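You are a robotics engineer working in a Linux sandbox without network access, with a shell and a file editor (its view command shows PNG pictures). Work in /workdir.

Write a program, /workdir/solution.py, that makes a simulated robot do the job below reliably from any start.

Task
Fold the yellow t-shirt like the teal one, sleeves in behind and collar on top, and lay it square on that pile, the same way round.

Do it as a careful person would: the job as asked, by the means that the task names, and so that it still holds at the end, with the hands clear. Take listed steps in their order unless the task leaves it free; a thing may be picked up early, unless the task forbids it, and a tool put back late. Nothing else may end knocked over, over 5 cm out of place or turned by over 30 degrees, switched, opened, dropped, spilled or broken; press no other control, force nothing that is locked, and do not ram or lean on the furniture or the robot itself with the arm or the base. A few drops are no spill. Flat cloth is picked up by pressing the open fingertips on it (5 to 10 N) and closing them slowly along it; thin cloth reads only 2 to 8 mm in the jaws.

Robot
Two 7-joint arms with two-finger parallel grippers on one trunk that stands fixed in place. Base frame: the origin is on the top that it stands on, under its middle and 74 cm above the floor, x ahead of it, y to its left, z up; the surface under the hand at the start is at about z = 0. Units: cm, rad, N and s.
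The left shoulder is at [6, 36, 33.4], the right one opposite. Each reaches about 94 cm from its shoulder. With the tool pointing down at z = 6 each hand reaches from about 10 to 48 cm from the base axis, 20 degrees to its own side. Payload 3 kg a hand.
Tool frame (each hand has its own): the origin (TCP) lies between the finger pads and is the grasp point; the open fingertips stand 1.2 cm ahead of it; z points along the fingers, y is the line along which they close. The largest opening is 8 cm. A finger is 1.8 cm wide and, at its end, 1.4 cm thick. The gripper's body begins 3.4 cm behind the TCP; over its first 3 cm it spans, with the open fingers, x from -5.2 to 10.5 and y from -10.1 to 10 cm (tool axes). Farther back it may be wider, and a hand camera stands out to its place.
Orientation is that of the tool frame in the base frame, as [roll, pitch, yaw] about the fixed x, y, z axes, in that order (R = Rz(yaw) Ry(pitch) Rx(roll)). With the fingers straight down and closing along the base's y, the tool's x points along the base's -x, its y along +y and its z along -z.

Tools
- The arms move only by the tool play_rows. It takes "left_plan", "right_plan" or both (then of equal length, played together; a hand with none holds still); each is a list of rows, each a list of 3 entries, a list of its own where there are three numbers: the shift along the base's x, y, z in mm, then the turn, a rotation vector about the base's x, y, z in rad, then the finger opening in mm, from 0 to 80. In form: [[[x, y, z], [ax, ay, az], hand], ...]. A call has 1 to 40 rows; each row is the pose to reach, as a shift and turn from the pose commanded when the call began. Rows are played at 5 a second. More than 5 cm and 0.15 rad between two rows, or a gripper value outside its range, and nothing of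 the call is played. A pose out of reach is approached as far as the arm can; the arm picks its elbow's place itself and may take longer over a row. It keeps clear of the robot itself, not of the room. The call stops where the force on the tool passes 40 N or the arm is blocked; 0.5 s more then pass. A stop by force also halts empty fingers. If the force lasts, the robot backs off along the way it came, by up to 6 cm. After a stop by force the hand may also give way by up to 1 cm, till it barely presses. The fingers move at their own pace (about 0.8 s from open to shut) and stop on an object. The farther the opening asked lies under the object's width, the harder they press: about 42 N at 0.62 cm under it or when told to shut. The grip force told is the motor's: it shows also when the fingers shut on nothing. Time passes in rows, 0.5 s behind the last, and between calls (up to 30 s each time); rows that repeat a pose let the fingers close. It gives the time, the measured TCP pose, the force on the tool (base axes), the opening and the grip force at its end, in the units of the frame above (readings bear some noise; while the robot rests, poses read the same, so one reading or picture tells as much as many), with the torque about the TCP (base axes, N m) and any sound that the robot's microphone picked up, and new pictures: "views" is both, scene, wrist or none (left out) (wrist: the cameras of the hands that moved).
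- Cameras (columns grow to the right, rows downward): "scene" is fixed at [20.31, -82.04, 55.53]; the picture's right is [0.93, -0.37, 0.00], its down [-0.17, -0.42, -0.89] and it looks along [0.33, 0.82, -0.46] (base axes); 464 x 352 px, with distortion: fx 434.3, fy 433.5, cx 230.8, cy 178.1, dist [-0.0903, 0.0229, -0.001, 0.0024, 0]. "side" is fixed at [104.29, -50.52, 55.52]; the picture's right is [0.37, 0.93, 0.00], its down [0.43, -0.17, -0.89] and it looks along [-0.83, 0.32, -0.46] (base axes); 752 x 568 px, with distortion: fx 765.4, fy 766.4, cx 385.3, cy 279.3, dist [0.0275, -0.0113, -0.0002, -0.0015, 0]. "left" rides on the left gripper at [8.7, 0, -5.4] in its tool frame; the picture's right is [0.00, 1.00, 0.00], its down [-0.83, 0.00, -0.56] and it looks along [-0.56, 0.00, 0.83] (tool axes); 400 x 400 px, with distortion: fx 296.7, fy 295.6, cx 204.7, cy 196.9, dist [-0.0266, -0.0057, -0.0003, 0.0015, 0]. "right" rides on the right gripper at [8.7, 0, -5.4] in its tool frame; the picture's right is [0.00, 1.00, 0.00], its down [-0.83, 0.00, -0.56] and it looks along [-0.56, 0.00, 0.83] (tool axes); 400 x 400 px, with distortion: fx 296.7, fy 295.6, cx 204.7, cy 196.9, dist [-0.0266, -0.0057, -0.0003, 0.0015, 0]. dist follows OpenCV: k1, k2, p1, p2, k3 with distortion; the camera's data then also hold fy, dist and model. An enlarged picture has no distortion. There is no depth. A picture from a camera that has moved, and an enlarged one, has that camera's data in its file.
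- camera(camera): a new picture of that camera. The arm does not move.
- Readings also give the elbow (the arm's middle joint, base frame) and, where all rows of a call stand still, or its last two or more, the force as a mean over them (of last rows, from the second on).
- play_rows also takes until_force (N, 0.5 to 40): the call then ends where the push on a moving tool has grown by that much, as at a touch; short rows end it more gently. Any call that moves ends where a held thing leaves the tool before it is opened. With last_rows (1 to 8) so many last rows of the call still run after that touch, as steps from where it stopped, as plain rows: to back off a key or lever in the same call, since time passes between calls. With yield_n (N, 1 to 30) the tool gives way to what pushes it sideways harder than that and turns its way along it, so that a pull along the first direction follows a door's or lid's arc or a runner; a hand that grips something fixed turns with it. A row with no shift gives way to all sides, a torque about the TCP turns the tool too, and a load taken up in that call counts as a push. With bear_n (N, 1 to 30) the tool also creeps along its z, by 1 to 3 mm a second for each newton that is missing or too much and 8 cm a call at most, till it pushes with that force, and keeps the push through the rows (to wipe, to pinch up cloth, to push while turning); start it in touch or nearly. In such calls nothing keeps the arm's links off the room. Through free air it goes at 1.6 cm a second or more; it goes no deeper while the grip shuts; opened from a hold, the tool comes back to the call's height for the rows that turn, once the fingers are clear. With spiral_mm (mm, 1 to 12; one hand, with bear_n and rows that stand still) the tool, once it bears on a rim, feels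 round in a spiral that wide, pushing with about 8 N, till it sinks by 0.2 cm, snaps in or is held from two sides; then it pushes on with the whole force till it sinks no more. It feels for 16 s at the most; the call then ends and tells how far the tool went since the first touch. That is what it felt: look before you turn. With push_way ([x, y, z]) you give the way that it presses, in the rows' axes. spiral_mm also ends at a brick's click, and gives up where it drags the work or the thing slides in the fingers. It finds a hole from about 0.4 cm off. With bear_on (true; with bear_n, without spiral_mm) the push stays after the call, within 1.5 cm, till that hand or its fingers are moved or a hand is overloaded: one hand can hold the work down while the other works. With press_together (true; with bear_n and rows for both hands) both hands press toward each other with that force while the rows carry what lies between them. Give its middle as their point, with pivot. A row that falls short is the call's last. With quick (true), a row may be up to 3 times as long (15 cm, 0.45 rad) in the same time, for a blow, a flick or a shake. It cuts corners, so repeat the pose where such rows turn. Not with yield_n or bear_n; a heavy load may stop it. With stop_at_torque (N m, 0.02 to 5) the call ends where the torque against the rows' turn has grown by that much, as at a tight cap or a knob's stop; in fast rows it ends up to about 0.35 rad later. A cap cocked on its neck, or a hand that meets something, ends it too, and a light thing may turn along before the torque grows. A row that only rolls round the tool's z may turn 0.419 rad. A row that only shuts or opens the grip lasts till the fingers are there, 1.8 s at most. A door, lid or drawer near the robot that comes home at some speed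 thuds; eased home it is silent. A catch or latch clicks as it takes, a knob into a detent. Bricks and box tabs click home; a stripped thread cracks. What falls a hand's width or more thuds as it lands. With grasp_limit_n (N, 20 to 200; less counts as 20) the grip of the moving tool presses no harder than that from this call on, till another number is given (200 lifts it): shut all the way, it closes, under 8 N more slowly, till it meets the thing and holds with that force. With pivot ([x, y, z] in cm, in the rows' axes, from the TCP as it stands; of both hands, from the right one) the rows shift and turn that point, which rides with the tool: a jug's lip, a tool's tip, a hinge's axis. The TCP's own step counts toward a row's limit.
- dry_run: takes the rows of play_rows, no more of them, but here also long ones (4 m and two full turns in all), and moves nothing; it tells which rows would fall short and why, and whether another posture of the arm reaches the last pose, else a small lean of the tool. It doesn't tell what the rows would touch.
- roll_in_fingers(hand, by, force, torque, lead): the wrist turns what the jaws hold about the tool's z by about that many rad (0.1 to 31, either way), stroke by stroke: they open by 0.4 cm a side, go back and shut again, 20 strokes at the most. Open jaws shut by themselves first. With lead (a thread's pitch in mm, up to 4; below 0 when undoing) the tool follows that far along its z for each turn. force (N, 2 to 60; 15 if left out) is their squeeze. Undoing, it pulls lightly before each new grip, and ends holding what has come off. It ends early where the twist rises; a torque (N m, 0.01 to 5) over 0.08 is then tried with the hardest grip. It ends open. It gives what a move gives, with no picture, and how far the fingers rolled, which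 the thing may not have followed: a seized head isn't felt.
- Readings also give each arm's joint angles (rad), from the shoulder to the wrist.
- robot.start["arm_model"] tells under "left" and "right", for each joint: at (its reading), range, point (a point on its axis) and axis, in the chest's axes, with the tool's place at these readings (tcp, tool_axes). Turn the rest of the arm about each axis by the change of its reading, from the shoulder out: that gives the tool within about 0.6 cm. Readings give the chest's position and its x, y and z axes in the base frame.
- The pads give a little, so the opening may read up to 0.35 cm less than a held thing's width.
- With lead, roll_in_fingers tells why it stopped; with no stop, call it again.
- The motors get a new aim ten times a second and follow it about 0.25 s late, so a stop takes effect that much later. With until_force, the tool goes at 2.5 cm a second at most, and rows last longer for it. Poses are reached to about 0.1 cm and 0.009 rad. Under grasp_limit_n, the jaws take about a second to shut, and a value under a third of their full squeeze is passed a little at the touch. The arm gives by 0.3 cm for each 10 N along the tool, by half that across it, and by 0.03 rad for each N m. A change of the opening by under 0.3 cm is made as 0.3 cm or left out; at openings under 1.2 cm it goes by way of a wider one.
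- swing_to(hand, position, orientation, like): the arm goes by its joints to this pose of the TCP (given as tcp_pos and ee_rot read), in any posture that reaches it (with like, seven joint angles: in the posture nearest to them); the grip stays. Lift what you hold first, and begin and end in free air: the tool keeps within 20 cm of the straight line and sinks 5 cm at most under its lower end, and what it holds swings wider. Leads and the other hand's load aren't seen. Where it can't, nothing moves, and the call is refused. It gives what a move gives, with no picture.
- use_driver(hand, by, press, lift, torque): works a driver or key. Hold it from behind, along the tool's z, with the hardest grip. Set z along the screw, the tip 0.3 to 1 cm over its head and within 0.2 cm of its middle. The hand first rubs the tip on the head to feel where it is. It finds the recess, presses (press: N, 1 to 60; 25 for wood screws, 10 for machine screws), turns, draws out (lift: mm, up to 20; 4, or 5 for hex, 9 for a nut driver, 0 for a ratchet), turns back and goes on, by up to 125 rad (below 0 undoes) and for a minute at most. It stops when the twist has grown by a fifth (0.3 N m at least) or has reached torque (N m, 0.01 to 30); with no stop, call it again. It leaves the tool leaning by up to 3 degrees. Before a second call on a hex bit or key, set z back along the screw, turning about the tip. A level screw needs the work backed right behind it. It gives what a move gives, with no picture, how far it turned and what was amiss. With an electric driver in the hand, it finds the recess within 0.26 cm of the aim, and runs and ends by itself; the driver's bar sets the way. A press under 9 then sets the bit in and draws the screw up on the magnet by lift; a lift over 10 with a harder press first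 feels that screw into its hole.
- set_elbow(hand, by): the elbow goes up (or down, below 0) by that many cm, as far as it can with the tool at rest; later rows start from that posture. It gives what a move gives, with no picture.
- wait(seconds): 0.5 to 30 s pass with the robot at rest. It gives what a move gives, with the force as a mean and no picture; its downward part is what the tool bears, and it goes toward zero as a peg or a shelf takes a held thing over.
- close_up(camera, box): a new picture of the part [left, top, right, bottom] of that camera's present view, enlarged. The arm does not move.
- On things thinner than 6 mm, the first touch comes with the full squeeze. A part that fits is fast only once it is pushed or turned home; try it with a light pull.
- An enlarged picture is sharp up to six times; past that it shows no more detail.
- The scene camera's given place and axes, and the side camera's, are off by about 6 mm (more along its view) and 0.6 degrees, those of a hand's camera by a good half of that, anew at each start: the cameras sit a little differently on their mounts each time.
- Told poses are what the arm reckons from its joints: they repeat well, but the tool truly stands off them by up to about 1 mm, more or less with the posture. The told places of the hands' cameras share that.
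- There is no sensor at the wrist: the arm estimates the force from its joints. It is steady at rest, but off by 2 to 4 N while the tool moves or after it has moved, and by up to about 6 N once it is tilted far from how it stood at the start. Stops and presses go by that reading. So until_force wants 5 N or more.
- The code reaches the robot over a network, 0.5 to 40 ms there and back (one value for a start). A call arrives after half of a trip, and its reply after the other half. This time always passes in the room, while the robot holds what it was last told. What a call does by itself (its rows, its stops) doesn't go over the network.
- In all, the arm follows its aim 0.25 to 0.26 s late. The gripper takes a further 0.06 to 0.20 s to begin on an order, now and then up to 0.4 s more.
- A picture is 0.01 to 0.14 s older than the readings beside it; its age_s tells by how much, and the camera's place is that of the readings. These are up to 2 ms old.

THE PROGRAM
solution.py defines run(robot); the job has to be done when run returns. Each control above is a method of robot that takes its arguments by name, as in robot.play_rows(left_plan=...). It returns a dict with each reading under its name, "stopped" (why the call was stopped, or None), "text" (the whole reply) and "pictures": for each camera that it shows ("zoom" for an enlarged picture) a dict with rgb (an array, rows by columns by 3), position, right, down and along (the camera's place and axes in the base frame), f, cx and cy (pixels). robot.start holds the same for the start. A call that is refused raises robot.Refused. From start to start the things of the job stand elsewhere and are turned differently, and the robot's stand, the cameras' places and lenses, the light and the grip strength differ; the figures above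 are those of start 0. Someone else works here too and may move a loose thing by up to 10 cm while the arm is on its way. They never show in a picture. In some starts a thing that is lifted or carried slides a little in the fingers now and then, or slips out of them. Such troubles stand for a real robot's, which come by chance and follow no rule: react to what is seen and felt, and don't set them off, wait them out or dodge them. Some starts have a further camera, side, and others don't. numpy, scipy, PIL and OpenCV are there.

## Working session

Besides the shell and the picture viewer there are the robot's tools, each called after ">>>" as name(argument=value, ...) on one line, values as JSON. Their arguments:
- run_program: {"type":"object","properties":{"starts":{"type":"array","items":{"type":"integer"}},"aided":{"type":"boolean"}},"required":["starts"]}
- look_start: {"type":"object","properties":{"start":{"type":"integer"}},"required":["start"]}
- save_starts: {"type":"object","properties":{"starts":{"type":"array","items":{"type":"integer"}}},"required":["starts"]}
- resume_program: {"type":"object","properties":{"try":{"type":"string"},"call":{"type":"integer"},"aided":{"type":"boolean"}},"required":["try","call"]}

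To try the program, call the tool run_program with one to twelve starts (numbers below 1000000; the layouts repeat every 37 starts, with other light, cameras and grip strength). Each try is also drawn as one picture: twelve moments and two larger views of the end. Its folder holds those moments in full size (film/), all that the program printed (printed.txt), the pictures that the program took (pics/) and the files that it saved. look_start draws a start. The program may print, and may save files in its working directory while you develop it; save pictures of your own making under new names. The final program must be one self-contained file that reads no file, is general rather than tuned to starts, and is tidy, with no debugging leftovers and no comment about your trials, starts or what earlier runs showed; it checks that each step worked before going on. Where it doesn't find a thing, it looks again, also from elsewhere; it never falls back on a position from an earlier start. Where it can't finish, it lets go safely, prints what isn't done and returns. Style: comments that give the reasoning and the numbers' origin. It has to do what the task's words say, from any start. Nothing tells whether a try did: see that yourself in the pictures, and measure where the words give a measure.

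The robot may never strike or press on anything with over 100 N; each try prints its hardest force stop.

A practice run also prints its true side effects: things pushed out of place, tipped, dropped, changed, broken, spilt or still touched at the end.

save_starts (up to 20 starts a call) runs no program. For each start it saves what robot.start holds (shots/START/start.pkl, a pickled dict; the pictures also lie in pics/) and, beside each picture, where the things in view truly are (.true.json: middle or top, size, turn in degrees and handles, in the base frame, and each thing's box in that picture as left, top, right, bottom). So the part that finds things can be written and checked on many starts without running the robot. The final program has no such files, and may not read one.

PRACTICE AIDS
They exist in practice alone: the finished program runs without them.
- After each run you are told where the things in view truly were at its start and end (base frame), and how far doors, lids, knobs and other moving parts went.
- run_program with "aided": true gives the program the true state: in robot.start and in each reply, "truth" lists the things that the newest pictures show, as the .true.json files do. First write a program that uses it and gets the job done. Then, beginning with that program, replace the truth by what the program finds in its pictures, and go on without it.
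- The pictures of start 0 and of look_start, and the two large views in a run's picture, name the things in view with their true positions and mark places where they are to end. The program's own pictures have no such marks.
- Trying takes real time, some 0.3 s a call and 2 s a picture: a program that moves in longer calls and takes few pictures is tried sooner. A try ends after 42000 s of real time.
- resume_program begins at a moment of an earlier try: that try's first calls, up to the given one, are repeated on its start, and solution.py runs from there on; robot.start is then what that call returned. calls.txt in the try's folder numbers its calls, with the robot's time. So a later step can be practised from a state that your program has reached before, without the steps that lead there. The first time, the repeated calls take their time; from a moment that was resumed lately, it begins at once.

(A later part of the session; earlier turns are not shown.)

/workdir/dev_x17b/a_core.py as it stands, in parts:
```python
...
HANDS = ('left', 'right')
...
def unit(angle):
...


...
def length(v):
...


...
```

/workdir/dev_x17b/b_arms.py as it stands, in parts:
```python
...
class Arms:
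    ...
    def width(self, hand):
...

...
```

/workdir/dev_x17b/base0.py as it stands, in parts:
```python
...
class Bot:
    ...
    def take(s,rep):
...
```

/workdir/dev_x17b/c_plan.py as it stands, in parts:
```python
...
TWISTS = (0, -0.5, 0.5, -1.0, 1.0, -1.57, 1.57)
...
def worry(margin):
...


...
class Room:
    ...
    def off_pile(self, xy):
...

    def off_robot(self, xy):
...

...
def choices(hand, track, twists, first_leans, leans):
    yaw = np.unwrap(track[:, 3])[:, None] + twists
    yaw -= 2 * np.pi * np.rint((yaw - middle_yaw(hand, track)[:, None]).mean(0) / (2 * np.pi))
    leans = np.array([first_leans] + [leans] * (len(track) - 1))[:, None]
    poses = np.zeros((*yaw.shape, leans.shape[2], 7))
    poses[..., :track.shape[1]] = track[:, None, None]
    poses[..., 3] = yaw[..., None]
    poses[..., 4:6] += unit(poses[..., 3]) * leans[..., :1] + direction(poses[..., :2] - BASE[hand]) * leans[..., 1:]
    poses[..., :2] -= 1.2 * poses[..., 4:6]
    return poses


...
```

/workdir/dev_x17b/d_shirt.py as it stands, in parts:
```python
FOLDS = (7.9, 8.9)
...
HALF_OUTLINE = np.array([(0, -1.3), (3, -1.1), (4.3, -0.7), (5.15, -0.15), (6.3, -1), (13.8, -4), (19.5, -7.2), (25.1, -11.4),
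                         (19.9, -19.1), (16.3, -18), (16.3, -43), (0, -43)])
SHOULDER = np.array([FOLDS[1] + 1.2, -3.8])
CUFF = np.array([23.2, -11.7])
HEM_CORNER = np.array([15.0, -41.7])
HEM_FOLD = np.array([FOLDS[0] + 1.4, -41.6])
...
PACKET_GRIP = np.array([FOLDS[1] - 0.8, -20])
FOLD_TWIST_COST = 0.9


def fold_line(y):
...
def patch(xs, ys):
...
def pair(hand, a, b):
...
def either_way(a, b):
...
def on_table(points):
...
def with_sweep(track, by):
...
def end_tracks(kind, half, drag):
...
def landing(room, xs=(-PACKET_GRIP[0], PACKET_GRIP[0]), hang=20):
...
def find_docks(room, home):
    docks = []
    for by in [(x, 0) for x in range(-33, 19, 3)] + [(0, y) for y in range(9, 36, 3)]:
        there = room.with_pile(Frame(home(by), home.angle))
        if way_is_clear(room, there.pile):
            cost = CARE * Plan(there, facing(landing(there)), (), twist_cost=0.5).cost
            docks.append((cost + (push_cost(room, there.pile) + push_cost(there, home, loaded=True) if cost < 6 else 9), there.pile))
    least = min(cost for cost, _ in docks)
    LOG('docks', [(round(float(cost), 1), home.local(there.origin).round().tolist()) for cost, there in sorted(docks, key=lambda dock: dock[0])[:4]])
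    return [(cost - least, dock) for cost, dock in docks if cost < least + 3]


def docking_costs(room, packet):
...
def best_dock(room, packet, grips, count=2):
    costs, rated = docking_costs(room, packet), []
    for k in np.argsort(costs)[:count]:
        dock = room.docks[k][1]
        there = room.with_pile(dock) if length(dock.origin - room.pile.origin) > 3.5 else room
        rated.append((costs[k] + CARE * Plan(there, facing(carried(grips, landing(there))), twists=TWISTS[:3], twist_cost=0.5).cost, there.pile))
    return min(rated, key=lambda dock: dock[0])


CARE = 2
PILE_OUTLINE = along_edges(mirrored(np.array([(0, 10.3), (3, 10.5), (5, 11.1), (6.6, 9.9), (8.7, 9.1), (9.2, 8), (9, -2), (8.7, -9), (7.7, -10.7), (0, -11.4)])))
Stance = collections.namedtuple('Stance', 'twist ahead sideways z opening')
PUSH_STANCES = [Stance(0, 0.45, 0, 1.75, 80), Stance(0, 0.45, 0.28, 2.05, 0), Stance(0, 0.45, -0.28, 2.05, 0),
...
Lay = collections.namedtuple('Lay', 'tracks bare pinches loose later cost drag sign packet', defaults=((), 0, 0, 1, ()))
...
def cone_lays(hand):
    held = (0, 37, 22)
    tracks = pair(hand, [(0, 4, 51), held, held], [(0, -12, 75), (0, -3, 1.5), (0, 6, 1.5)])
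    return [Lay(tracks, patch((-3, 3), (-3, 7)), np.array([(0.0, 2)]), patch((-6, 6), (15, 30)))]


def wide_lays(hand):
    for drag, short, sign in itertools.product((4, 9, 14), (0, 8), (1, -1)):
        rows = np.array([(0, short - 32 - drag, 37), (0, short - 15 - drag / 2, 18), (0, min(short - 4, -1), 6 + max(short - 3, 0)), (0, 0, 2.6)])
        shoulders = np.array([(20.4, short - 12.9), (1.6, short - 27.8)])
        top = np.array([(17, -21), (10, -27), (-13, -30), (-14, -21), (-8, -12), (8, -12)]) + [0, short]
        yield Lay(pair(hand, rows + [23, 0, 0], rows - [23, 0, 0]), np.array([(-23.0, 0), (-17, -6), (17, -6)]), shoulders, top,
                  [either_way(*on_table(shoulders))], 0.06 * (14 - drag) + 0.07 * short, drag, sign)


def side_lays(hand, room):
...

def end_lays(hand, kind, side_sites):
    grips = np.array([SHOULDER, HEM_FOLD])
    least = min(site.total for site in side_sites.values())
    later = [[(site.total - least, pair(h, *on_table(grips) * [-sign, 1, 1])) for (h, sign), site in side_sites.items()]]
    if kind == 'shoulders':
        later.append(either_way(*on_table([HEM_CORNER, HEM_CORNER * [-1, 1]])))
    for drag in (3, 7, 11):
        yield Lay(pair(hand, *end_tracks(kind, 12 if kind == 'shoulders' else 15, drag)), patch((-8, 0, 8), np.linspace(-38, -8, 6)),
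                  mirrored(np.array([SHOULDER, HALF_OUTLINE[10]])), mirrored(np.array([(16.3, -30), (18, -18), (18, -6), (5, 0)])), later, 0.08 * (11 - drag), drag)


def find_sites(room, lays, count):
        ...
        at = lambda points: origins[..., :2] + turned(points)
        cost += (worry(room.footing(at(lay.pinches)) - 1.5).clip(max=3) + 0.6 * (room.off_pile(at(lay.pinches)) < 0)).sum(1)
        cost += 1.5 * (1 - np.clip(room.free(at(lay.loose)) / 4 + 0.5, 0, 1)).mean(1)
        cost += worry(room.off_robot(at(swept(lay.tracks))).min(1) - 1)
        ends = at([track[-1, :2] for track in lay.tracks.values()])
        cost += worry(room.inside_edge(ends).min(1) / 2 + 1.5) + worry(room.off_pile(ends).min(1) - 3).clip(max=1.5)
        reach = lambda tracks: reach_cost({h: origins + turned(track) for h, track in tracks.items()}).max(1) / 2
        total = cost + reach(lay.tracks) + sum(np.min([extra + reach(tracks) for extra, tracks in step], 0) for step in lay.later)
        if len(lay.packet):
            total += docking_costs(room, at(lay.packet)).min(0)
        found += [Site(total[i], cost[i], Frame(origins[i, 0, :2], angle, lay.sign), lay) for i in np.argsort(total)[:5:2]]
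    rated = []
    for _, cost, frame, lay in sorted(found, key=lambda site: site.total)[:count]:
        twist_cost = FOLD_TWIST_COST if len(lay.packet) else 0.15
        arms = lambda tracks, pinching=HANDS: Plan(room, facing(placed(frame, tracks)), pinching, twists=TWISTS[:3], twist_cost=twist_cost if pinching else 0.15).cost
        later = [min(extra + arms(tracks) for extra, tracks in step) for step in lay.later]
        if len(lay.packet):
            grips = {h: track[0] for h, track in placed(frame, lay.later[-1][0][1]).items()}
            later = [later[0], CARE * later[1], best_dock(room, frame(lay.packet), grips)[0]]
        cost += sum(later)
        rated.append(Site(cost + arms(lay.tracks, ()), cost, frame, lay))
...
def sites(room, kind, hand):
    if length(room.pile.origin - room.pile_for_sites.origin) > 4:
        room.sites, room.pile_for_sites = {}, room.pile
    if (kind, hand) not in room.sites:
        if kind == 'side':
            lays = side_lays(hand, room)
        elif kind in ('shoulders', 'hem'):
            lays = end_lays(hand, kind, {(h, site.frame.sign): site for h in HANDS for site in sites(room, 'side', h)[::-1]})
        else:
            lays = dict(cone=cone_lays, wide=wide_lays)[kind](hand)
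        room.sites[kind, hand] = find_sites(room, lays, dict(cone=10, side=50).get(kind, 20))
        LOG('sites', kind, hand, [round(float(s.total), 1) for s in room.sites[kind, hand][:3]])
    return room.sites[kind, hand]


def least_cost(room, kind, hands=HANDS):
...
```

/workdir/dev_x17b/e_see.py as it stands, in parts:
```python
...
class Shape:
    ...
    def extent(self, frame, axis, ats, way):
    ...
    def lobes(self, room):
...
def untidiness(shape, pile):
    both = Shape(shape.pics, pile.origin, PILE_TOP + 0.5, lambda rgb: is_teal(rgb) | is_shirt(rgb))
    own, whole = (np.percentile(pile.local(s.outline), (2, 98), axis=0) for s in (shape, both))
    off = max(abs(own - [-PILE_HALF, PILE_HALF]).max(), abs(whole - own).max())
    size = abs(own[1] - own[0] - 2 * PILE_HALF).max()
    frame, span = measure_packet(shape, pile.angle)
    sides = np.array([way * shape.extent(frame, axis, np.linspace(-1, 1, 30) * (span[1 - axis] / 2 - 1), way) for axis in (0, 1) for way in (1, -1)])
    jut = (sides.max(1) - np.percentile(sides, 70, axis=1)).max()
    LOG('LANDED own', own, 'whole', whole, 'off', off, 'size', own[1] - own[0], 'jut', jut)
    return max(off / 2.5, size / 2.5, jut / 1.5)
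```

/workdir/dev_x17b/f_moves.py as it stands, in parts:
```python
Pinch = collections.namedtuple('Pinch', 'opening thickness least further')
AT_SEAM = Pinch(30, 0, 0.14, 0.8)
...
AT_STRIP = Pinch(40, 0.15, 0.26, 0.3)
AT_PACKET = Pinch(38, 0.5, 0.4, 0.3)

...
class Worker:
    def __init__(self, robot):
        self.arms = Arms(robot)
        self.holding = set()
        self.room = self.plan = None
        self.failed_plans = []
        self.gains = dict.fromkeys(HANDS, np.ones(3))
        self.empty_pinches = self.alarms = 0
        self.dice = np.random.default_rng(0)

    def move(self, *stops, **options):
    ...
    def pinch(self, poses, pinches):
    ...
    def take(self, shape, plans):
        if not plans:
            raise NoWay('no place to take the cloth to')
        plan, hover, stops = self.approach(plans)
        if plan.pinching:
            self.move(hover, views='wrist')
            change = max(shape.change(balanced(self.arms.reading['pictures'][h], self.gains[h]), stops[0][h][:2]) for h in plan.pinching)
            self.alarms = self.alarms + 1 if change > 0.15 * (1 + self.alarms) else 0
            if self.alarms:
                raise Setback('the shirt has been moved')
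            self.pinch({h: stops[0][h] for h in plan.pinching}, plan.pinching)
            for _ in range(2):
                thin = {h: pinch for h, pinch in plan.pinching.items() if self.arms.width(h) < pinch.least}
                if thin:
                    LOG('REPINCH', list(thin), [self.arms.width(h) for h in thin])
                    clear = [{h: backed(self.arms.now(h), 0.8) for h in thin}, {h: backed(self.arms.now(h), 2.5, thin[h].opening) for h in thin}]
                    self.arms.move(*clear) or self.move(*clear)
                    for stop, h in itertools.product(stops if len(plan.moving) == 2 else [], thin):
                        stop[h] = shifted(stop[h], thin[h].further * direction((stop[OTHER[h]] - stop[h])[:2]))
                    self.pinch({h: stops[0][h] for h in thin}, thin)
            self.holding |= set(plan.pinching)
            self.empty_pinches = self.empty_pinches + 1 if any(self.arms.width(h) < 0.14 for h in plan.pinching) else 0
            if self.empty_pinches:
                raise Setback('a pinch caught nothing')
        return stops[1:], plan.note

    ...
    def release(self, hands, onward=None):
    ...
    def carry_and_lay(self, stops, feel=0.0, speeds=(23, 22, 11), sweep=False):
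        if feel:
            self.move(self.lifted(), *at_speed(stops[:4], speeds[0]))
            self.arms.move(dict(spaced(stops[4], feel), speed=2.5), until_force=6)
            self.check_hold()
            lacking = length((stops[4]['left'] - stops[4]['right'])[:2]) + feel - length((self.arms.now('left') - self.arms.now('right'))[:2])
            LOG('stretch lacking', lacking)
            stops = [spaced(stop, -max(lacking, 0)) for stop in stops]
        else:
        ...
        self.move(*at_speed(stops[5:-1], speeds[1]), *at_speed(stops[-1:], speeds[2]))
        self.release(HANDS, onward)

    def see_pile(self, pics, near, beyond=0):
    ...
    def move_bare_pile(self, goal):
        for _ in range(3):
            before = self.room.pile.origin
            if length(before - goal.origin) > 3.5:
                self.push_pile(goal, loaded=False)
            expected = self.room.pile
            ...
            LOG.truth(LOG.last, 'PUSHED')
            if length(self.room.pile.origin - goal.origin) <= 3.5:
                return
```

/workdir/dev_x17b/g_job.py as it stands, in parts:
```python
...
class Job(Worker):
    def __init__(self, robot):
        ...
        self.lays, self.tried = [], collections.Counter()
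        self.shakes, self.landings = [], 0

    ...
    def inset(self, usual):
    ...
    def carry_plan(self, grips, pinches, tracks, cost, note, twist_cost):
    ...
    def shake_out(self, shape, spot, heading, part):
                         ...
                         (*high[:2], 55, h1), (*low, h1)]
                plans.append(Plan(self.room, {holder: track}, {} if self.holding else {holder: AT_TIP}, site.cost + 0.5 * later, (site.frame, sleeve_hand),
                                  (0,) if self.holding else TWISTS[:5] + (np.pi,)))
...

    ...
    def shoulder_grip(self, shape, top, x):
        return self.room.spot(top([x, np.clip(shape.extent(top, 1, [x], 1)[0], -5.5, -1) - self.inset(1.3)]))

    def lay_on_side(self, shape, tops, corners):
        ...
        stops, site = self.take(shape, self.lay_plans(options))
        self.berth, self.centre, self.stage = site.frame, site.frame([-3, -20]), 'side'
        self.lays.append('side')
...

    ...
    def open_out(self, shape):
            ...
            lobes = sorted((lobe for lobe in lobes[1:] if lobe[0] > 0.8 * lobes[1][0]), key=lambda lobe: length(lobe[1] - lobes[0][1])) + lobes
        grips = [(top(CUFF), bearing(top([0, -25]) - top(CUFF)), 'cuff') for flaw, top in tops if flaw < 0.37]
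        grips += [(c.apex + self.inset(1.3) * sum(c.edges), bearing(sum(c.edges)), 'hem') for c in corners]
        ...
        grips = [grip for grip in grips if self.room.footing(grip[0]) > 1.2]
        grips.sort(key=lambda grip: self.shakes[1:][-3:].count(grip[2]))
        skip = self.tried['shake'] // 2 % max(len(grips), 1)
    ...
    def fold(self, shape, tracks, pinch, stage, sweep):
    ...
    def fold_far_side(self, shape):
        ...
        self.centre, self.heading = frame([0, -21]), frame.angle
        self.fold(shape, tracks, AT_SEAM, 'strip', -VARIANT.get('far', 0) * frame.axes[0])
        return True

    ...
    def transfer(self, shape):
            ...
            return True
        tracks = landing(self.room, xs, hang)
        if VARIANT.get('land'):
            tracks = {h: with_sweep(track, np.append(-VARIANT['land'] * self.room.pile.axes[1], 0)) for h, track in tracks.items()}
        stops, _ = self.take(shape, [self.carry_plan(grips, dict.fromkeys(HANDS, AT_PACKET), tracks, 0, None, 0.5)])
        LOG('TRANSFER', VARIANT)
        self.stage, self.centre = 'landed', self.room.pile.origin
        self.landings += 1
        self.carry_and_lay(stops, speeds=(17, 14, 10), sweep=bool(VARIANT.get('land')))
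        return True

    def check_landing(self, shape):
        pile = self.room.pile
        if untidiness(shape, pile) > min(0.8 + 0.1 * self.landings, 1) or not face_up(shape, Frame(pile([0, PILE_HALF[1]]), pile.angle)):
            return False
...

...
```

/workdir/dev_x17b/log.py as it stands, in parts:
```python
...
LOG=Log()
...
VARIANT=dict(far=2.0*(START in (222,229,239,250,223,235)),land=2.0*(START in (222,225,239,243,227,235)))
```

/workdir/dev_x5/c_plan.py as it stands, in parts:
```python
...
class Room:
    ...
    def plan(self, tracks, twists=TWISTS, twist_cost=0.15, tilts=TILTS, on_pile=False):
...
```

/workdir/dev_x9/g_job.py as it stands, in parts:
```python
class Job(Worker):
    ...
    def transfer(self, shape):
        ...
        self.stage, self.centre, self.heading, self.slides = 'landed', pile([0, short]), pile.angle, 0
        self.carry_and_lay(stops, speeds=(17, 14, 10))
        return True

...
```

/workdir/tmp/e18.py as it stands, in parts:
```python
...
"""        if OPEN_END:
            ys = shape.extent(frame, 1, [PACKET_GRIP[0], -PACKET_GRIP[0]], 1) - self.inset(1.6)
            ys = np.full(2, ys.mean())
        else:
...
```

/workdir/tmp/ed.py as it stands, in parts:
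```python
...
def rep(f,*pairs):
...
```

View /workdir/tmp/a.png

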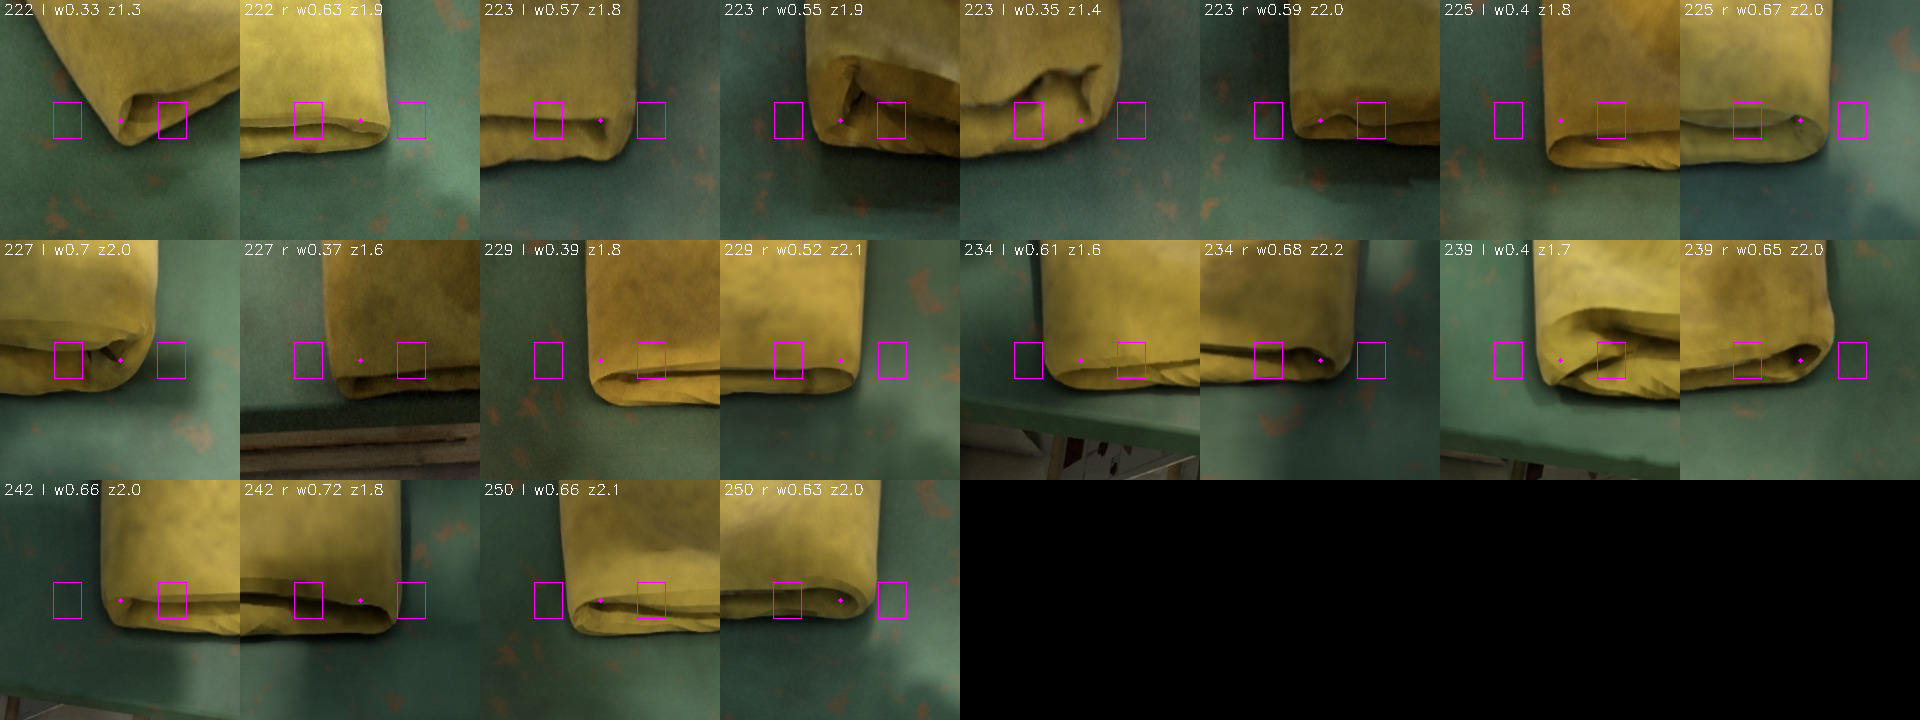

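```bash
cd /workdir; cat > tmp/e19.py <<'E'
import sys; sys.path.insert(0,'/workdir/tmp')
from ed import *
rep('c_plan',
"    poses[..., :2] -= 1.2 * poses[..., 4:6]\n",
"    poses[..., :2] += 1.2 * (unit(poses[..., 3]) * leans[..., :1].clip(0) - poses[..., 4:6])\n")
rep('d_shirt',
"FOLD_TWIST_COST = 0.9\n","FOLD_TWIST_COST = 0.9\nCARRY_TWIST_COST = 1.1\n",
"for x in range(-33, 19, 3)","for x in range(-36, 19, 3)",
"if length(dock.origin - room.pile.origin) > 3.5 else room","if length(dock.origin - room.pile.origin) > NEAR_ENOUGH else room",
"twists=TWISTS[:3], twist_cost=0.5).cost, there.pile))","twists=TWISTS[:3], twist_cost=CARRY_TWIST_COST).cost, there.pile))",
"CARE = 2\n","CARE = 2\nNEAR_ENOUGH = 5.5\n",
"def wide_lays(hand):\n","""def onward(room, kind, grips, share=1.0):
    costs = {hand: least_cost(room, kind, [hand]) for hand in HANDS}
    return [(share * min(costs[hand] - min(costs.values()), 8), pair(hand, *on_table(grips))) for hand in HANDS]


def wide_lays(hand, room):
""",
"[either_way(*on_table(shoulders))], 0.06","[onward(room, 'shoulders', shoulders[::way], 0.5) for way in (1, -1)], 0.06",
"""def end_lays(hand, kind, side_sites):
    grips = np.array([SHOULDER, HEM_FOLD])
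""","""def end_lays(hand, room, kind):
    side_sites = {(h, site.frame.sign): site for h in HANDS for site in sites(room, 'side', h)[::-1]}
    grips = np.array([SHOULDER, HEM_FOLD])
""",
"""        later.append(either_way(*on_table([HEM_CORNER, HEM_CORNER * [-1, 1]])))
    for drag in (3, 7, 11):
        yield Lay(pair(hand, *end_tracks(kind, 12 if kind == 'shoulders' else 15, drag)), patch((-8, 0, 8), np.linspace(-38, -8, 6)),
""","""        later.append(onward(room, 'hem', [HEM_CORNER, HEM_CORNER * [-1, 1]]))
    for drag, cost in ((3, 1.2), (7, 0.4), (11, 0)):
        yield Lay(pair(hand, *end_tracks(kind, 12 if kind == 'shoulders' else 15, drag)), patch((-8, 0, 8), np.linspace(-38, -8 if kind == 'shoulders' else -2, 7)),
""",
"later, 0.08 * (11 - drag), drag)","later, cost, drag)",
"""        if kind == 'side':
            lays = side_lays(hand, room)
        elif kind in ('shoulders', 'hem'):
            lays = end_lays(hand, kind, {(h, site.frame.sign): site for h in HANDS for site in sites(room, 'side', h)[::-1]})
        else:
            lays = dict(cone=cone_lays, wide=wide_lays)[kind](hand)
""","""        lays = dict(cone=cone_lays(hand), wide=wide_lays(hand, room), side=side_lays(hand, room)).get(kind, end_lays(hand, room, kind))
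""",
"    return [Lay(tracks, patch((-3, 3), (-3, 7)), np.array([(0.0, 2)]), patch((-6, 6), (15, 30)))]","    yield Lay(tracks, patch((-3, 3), (-3, 7)), np.array([(0.0, 2)]), patch((-6, 6), (15, 30)))",
"""        if len(lay.packet):
            total += docking_costs(room, at(lay.packet)).min(0)
""","""        if len(lay.packet):
            hem = at(patch((-FOLDS[0], FOLDS[0]), [-43]))
            cramped = worry(np.minimum(room.off_robot(hem), room.off_pile(hem) + 3).min(1) / 2 - 4.5).clip(max=3)
            cost, total = cost + cramped, total + cramped + docking_costs(room, at(lay.packet)).min(0)
""")
rep('e_see',
"""    sides = np.array([way * shape.extent(frame, axis, np.linspace(-1, 1, 30) * (span[1 - axis] / 2 - 1), way) for axis in (0, 1) for way in (1, -1)])
""","""    ats = np.outer(span[::-1] / 2 - 1, np.linspace(-1, 1, 30))
    sides = np.array([way * shape.extent(frame, axis, ats[axis], way) for axis in (0, 1) for way in (1, -1)])
    sides[2] -= np.interp(abs(ats[1]), *HALF_OUTLINE[:6].T)
""")
rep('f_moves',
"AT_PACKET = Pinch(38, 0.5, 0.4, 0.3)","AT_PACKET = Pinch(42, 0.5, 0.28, 0.4)",
"if self.arms.width(h) < pinch.least}","if not pinch.least <= self.arms.width(h) < 1.5}",
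"any(self.arms.width(h) < 0.14 for h in plan.pinching)","any(not 0.14 <= self.arms.width(h) < 1.5 for h in plan.pinching)",
"""        for _ in range(3):
            before = self.room.pile.origin
            if length(before - goal.origin) > 3.5:
""","""        for _ in range(3):
            before = self.room.pile.origin
            if length(before - goal.origin) > NEAR_ENOUGH:
""",
"if length(self.room.pile.origin - goal.origin) <= 3.5:","if length(self.room.pile.origin - goal.origin) <= NEAR_ENOUGH:",
"        self.empty_pinches = self.alarms = 0\n","        self.empty_pinches = self.alarms = 0\n        self.let_go = np.full((2, 2), 999.0)\n",
"        self.release(HANDS, onward)\n","        self.let_go = np.array([stops[-1][h][:2] for h in HANDS])\n        self.release(HANDS, onward)\n")
rep('g_job',
"site.cost + 0.5 * later,","site.cost + later,",
"""        grips = [(top(CUFF), bearing""","""        if 'side' in self.lays:
            lobes.sort(key=lambda lobe: -lobe[1] @ unit(self.heading))
        grips = [(top(CUFF), bearing""",
"grips.sort(key=lambda grip: self.shakes[1:][-3:].count(grip[2]))",
"grips.sort(key=lambda grip: self.shakes[1:][-3:].count(grip[2]) + (not self.lays and length(self.let_go - grip[0]).min() < 7))",
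"self.berth, self.centre, self.stage = site.frame, site.frame([-3, -20]), 'side'","self.berth, self.centre, self.heading, self.stage = site.frame, site.frame([-3, -20]), site.frame.angle, 'side'",
"self.fold(shape, tracks, AT_SEAM, 'strip', -VARIANT.get('far', 0) * frame.axes[0])","self.fold(shape, tracks, AT_SEAM, 'strip', np.zeros(2))",
"self.inset(1.3)\n        xs = np.array([shape.extent(frame, 0, [y + 1], way)[0] - way * self.inset(1.0)","self.inset(1.6)\n        xs = np.array([shape.extent(frame, 0, [y + 1], way)[0] - way * self.inset(1.3)",
"""        tracks = landing(self.room, xs, hang)
        if VARIANT.get('land'):
            tracks = {h: with_sweep(track, np.append(-VARIANT['land'] * self.room.pile.axes[1], 0)) for h, track in tracks.items()}
        stops, _ = self.take(shape, [self.carry_plan(grips, dict.fromkeys(HANDS, AT_PACKET), tracks, 0, None, 0.5)])
        LOG('TRANSFER', VARIANT)
        self.stage, self.centre = 'landed', self.room.pile.origin
""","""        stops, _ = self.take(shape, [self.carry_plan(grips, dict.fromkeys(HANDS, AT_PACKET), landing(self.room, xs, hang), 0, None, CARRY_TWIST_COST)])
        LOG('TRANSFER')
        self.stage, self.centre, self.heading = 'landed', self.room.pile.origin, self.room.pile.angle
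""",
"speeds=(17, 14, 10), sweep=bool(VARIANT.get('land')))","speeds=(17, 14, 10))",
"> min(0.8 + 0.1 * self.landings, 1) or","> 1 or",
"        self.landings += 1\n","",
"self.shakes, self.landings = [], 0","self.shakes = []")
E
python tmp/e19.py && sed -i '/^VARIANT/d' dev/log.py && (KINDS='side hem shoulders wide' OMP_NUM_THREADS=1 python tmp/t111.py 1 2 5 6 8 0 4 21 > tmp/o1.txt &  OMP_NUM_THREADS=1 python tmp/t111.py 10 13 16 23 34 3 12 > tmp/o2.txt; wait); cat tmp/o1.txt tmp/o2.txt | grep -v '^ *[0-9]* s$' | sed 's/ docks.*//' | cut -c1-150
```

```text
1 edges [68. 39.] waiting [-36.  -0.] [ 28. -11.]
     side r 4.6 [50, 26]/310- d14 | l 7.7 [36, 24]/70- d14 | l 23.1 [42, 20]/130+ d4 | r 250.3 [24, 16]/210+ d14
     hem r 1.3 [43, 22]/340+ d11 | l 2.9 [37, 21]/220+ d11
     shoulders l 2.9 [36, 21]/150+ d11 | r 3.2 [42, 17]/330+ d3
     wide l 0.2 [26, 27]/150+ d14 | r 0.3 [21, 33]/170- d14
1 edges [68. 39.] waiting [12.  0.] [57. 27.]
     side l 5.1 [26, 6]/130- d9 | r 6.4 [26, -2]/240+ d14 | l 8.1 [34, 10]/110+ d4
     hem r 2.3 [37, 13]/320+ d11 | l 3.7 [28, -1]/240+ d3
     shoulders l 1.8 [31, 14]/130+ d11 | r 3.7 [32, 15]/30+ d3
     wide r 0.6 [26, 28]/130- d14 | l 1.9 [19, 9]/160+ d14
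2 edges [58. 40.] waiting [-30.  -0.] [ 22. -10.]
     side r 8.1 [46, 20]/320- d4 | l 15.6 [42, 20]/120+ d9 | l 28.0 [36, 18]/100- d9 | r 103.9 [28, 22]/220+ d14
     hem r 1.6 [39, 15]/320+ d11 | l 5.1 [35, 13]/140+ d3
     shoulders r 4.2 [38, 11]/320+ d3 | l 4.4 [32, 13]/140+ d11
     wide r 1.0 [19, 31]/170- d14 | l 1.4 [32, 20]/110+ d9
2 edges [58. 40.] waiting [12. -0.] [52. 19.]
     side l 5.8 [24, 6]/120- d14 | r 9.7 [26, -6]/230+ d9
     hem r 2.6 [31, 7]/310+ d11 | l 5.7 [29, 9]/130+ d3
     shoulders l 2.4 [27, 8]/130+ d11 | r 7.2 [33, 8]/110+ d11
     wide r 1.5 [25, 15]/150- d14 | l 2.4 [18, -6]/200+ d14
5 edges [83. 34.] waiting [-48.  -0.] [27. -7.]
     side r 9.6 [50, 30]/310- d14 | l 10.8 [36, 26]/70- d14 | r 78.5 [44, 28]/180+ d14 | l 100.8 [46, 28]/130+ d14
     hem r 1.6 [45, 28]/340+ d11 | l 6.3 [41, 22]/210+ d11
     shoulders r 2.8 [48, 32]/350+ d3 | l 3.4 [34, 28]/80+ d11
     wide l 0.3 [28, 35]/150+ d14 | r 0.6 [21, 35]/170- d14
5 edges [83. 34.] waiting [12. -0.] [65. 39.]
     side l 5.0 [38, 6]/40+ d4 | r 7.9 [32, 10]/250+ d14 | l 9.9 [32, 14]/60- d14
     hem l 1.4 [33, 18]/210+ d7 | r 1.6 [33, 12]/30+ d7
     shoulders l 1.8 [24, 11]/210+ d11 | r 1.9 [40, 19]/40+ d7
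     wide r 0.1 [28, 26]/160- d14 | l 0.2 [23, 24]/170+ d14
6 edges [82. 34.] waiting [-48.  -0.] [26. -4.]
     side r 9.7 [48, 30]/310- d14 | l 14.9 [48, 28]/10- d14 | r 92.7 [44, 30]/180+ d14 | l 103.9 [44, 26]/130+ d14
     hem r 2.4 [41, 28]/350+ d7 | l 7.6 [43, 30]/170+ d3
     shoulders r 2.8 [46, 32]/350+ d3 | l 7.8 [34, 28]/80+ d11
     wide r 1.2 [32, 37]/140- d14 | l 2.5 [26, 35]/150+ d14
6 edges [82. 34.] waiting [12.  0.] [67. 41.]
     side l 4.8 [40, 8]/40+ d4 | l 7.7 [36, 12]/40- d9 | r 8.3 [30, 20]/260+ d14
     hem l 1.5 [35, 22]/210+ d11 | r 1.7 [33, 12]/30+ d7
     shoulders r 1.7 [37, 24]/50+ d7 | l 4.0 [34, 13]/200+ d7
     wide r 0.5 [28, 31]/140- d14 | l 1.2 [23, 26]/170+ d14
8 edges [68. 38.] waiting [-33.   0.] [ 26. -11.]
     side r 5.5 [48, 28]/310- d14 | l 7.2 [50, 14]/50+ d4 | l 7.4 [38, 22]/60- d14
     hem r 1.4 [43, 22]/340+ d11 | l 1.8 [37, 21]/220+ d11
     shoulders l 1.7 [34, 19]/140+ d11 | r 3.0 [43, 20]/50+ d11
     wide l 0.8 [26, 27]/150+ d14 | r 0.9 [21, 33]/170- d14
8 edges [68. 38.] waiting [15.  0.] [56. 26.]
     side l 6.2 [26, 6]/130- d9 | r 7.2 [24, -4]/240+ d14 | l 12.3 [36, 14]/120+ d4
     hem r 2.8 [35, 11]/320+ d11 | l 6.3 [27, 12]/200+ d3
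     shoulders l 2.1 [29, 14]/130+ d11 | r 4.6 [30, 15]/30+ d3
     wide r 1.0 [28, 28]/130- d14 | l 2.3 [19, 7]/160+ d14
0 edges [40. 77.] waiting [0. 0.] [ 27. -48.]
     side l 1.7 [42, -6]/140+ d4 | l 2.1 [32, -12]/150- d9 | r 2.1 [28, -8]/230+ d9 | r 4.4 [34, -14]/170- d14
     hem l 0.7 [37, -18]/150+ d11 | r 1.1 [35, -10]/340+ d7
     shoulders l 1.0 [28, -9]/150+ d11 | r 1.2 [46, -19]/320+ d11
     wide r 0.2 [29, -26]/230- d14 | l 0.4 [31, -26]/240+ d14
4 edges [40. 68.] waiting [0. 0.] [ 26. -46.]
     side l 1.9 [40, -6]/140+ d4 | r 2.6 [28, -8]/230+ d9 | l 2.6 [30, -12]/150- d9 | r 6.5 [32, -8]/180- d4
     hem l 1.1 [35, -16]/150+ d7 | r 1.3 [33, -8]/340+ d11
     shoulders l 1.6 [33, -2]/130+ d7 | r 1.7 [42, -17]/330+ d7
     wide r 0.2 [29, -24]/230- d14 | l 0.3 [31, -26]/240+ d14
21 edges [65. 73.] waiting [0. 0.] [48. 27.]
     side r 2.2 [38, -14]/330+ d4 | l 2.7 [32, -8]/110- d14 | l 2.9 [44, -12]/60+ d9
     hem r 0.8 [39, -4]/350+ d11 | l 0.8 [34, -11]/110+ d11
     shoulders r 0.4 [39, -16]/290+ d11 | l 0.4 [35, -10]/250+ d11
     wide r 0.0 [28, -27]/210- d14 | l 0.1 [29, -19]/190+ d14
10 edges [82. 34.] waiting [-39.   0.] [30. -5.]
     side r 12.9 [46, 28]/320- d14 | l 17.4 [46, 30]/10- d14 | l 103.0 [46, 28]/130+ d14 | r 120.6 [46, 30]/170+ d14
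     hem r 2.4 [41, 28]/350+ d7 | l 4.8 [35, 22]/210+ d11
     shoulders r 2.8 [46, 32]/350+ d3 | l 6.2 [38, 23]/160+ d11
     wide r 1.1 [32, 37]/140- d14 | l 1.8 [28, 35]/150+ d14
10 edges [82. 34.] waiting [18. -0.] [63. 41.]
     side r 4.9 [40, 10]/230- d4 | l 5.3 [40, 8]/40+ d4 | r 5.9 [30, 8]/240+ d14 | l 8.1 [32, 20]/50- d14
     hem r 1.6 [33, 12]/30+ d7 | l 1.7 [35, 21]/220+ d7
     shoulders l 1.9 [26, 13]/220+ d7 | r 2.5 [36, 19]/40+ d3
     wide r 0.4 [26, 26]/160- d14 | l 0.5 [21, 33]/160+ d14
13 edges [62. 40.] waiting [-30.  -0.] [ 26. -12.]
     side r 5.5 [48, 24]/320- d14 | l 16.6 [44, 20]/120+ d9 | l 17.9 [34, 22]/70- d14 | r 253.6 [24, 16]/210+ d14
     hem r 1.4 [39, 16]/330+ d11 | l 5.3 [29, 12]/200+ d3
     shoulders r 3.1 [42, 17]/330+ d3 | l 5.1 [36, 17]/140+ d11
     wide l 1.4 [28, 22]/140+ d14 | r 1.4 [20, 32]/160- d14
13 edges [62. 40.] waiting [15. -0.] [56. 22.]
     side l 5.4 [26, 6]/130- d9 | r 8.0 [24, -4]/240+ d14
     hem r 2.6 [35, 11]/320+ d11 | l 5.0 [29, 9]/130+ d3
     shoulders l 2.1 [29, 10]/130+ d11 | r 6.3 [35, -2]/50+ d3
     wide r 1.1 [28, 21]/140- d14 | l 3.2 [19, 11]/160+ d14
16 edges [68. 40.] waiting [-36.  -0.] [23. -9.]
     side r 4.6 [50, 26]/310- d14 | l 6.4 [48, 16]/50+ d4 | l 8.3 [38, 22]/60- d14
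     hem r 1.2 [43, 22]/340+ d11 | l 2.1 [37, 21]/220+ d11
     shoulders l 1.9 [36, 21]/150+ d11 | r 2.7 [44, 21]/340+ d3
     wide l 0.5 [26, 29]/150+ d14 | r 0.7 [22, 36]/160- d14
16 edges [68. 40.] waiting [15. -0.] [59. 27.]
     side l 6.1 [24, 4]/120- d14 | l 6.6 [34, 10]/110+ d4 | r 8.4 [28, -2]/250+ d14
     hem r 2.1 [37, 13]/320+ d11 | l 3.8 [28, -3]/240+ d3
     shoulders l 1.7 [31, 14]/130+ d11 | r 3.4 [32, 15]/30+ d3
     wide r 0.5 [26, 28]/130- d14 | l 1.6 [19, 11]/160+ d14
23 edges [68. 40.] waiting [-36.  -0.] [ 27. -11.]
     side r 4.6 [50, 26]/310- d14 | l 8.1 [38, 24]/60- d14 | l 10.2 [52, 12]/50+ d4
     hem r 1.2 [43, 22]/340+ d11 | l 2.7 [37, 21]/220+ d11
     shoulders l 2.5 [36, 21]/150+ d11 | r 2.7 [44, 21]/340+ d3
     wide l 0.2 [26, 27]/150+ d14 | r 0.3 [23, 31]/170- d14
23 edges [68. 40.] waiting [12. -0.] [57. 27.]
     side l 5.2 [26, 6]/130- d9 | r 6.2 [24, -2]/240+ d14 | l 7.6 [34, 10]/110+ d4
     hem r 1.7 [35, 11]/320+ d11 | l 3.8 [28, -1]/240+ d3
     shoulders l 1.8 [31, 14]/130+ d11 | r 4.1 [30, 15]/30+ d3
     wide r 0.9 [22, 12]/160- d14 | l 2.0 [19, 9]/160+ d14
34 edges [68. 34.] waiting [-33.   0.] [23. -7.]
     side l 9.9 [48, 16]/50+ d4 | r 10.0 [48, 30]/310- d14 | l 10.0 [36, 26]/60- d14 | r 111.4 [42, 24]/180+ d14
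     hem r 3.1 [41, 24]/340+ d11 | l 3.4 [35, 23]/220+ d11
     shoulders r 2.3 [37, 24]/60+ d7 | l 4.1 [38, 21]/150+ d11
     wide l 1.1 [26, 30]/140+ d14 | r 1.2 [27, 33]/150- d14
34 edges [68. 34.] waiting [15. -0.] [54. 29.]
     side r 9.1 [22, -2]/240+ d14 | r 10.8 [32, 2]/220- d4 | l 12.2 [28, 2]/60- d14
     hem r 6.3 [29, 8]/20+ d11 | l 6.6 [24, 1]/240+ d3
     shoulders l 2.6 [24, 11]/210+ d11 | r 8.9 [31, 6]/70+ d7
     wide r 1.3 [25, 27]/150- d14 | l 4.6 [20, 7]/150+ d14
3 edges [40. 78.] waiting [0. 0.] [ 34. -52.]
     side l 1.6 [42, -6]/140+ d4 | r 2.0 [28, -8]/230+ d9 | l 2.0 [36, -16]/150- d9 | r 3.4 [38, -20]/200- d14
     hem l 0.7 [39, -18]/150+ d11 | r 1.1 [35, -10]/340+ d7
     shoulders l 1.1 [28, -9]/150+ d11 | r 1.2 [46, -19]/320+ d11
     wide r 0.2 [31, -26]/230- d14 | l 0.3 [31, -26]/240+ d14
12 edges [35. 83.] waiting [0. 0.] [ 28. -55.]
     side l 2.2 [40, -8]/130+ d4 | l 4.1 [30, -14]/150- d14 | r 5.8 [44, -12]/310- d4 | r 7.2 [26, -8]/230+ d9
     hem l 1.0 [37, -19]/140+ d7 | r 2.1 [31, -11]/330+ d7
     shoulders l 2.1 [28, -13]/150+ d7 | r 2.5 [42, -19]/320+ d7
     wide r 0.4 [32, -30]/220- d14 | l 0.5 [32, -30]/230+ d14
```

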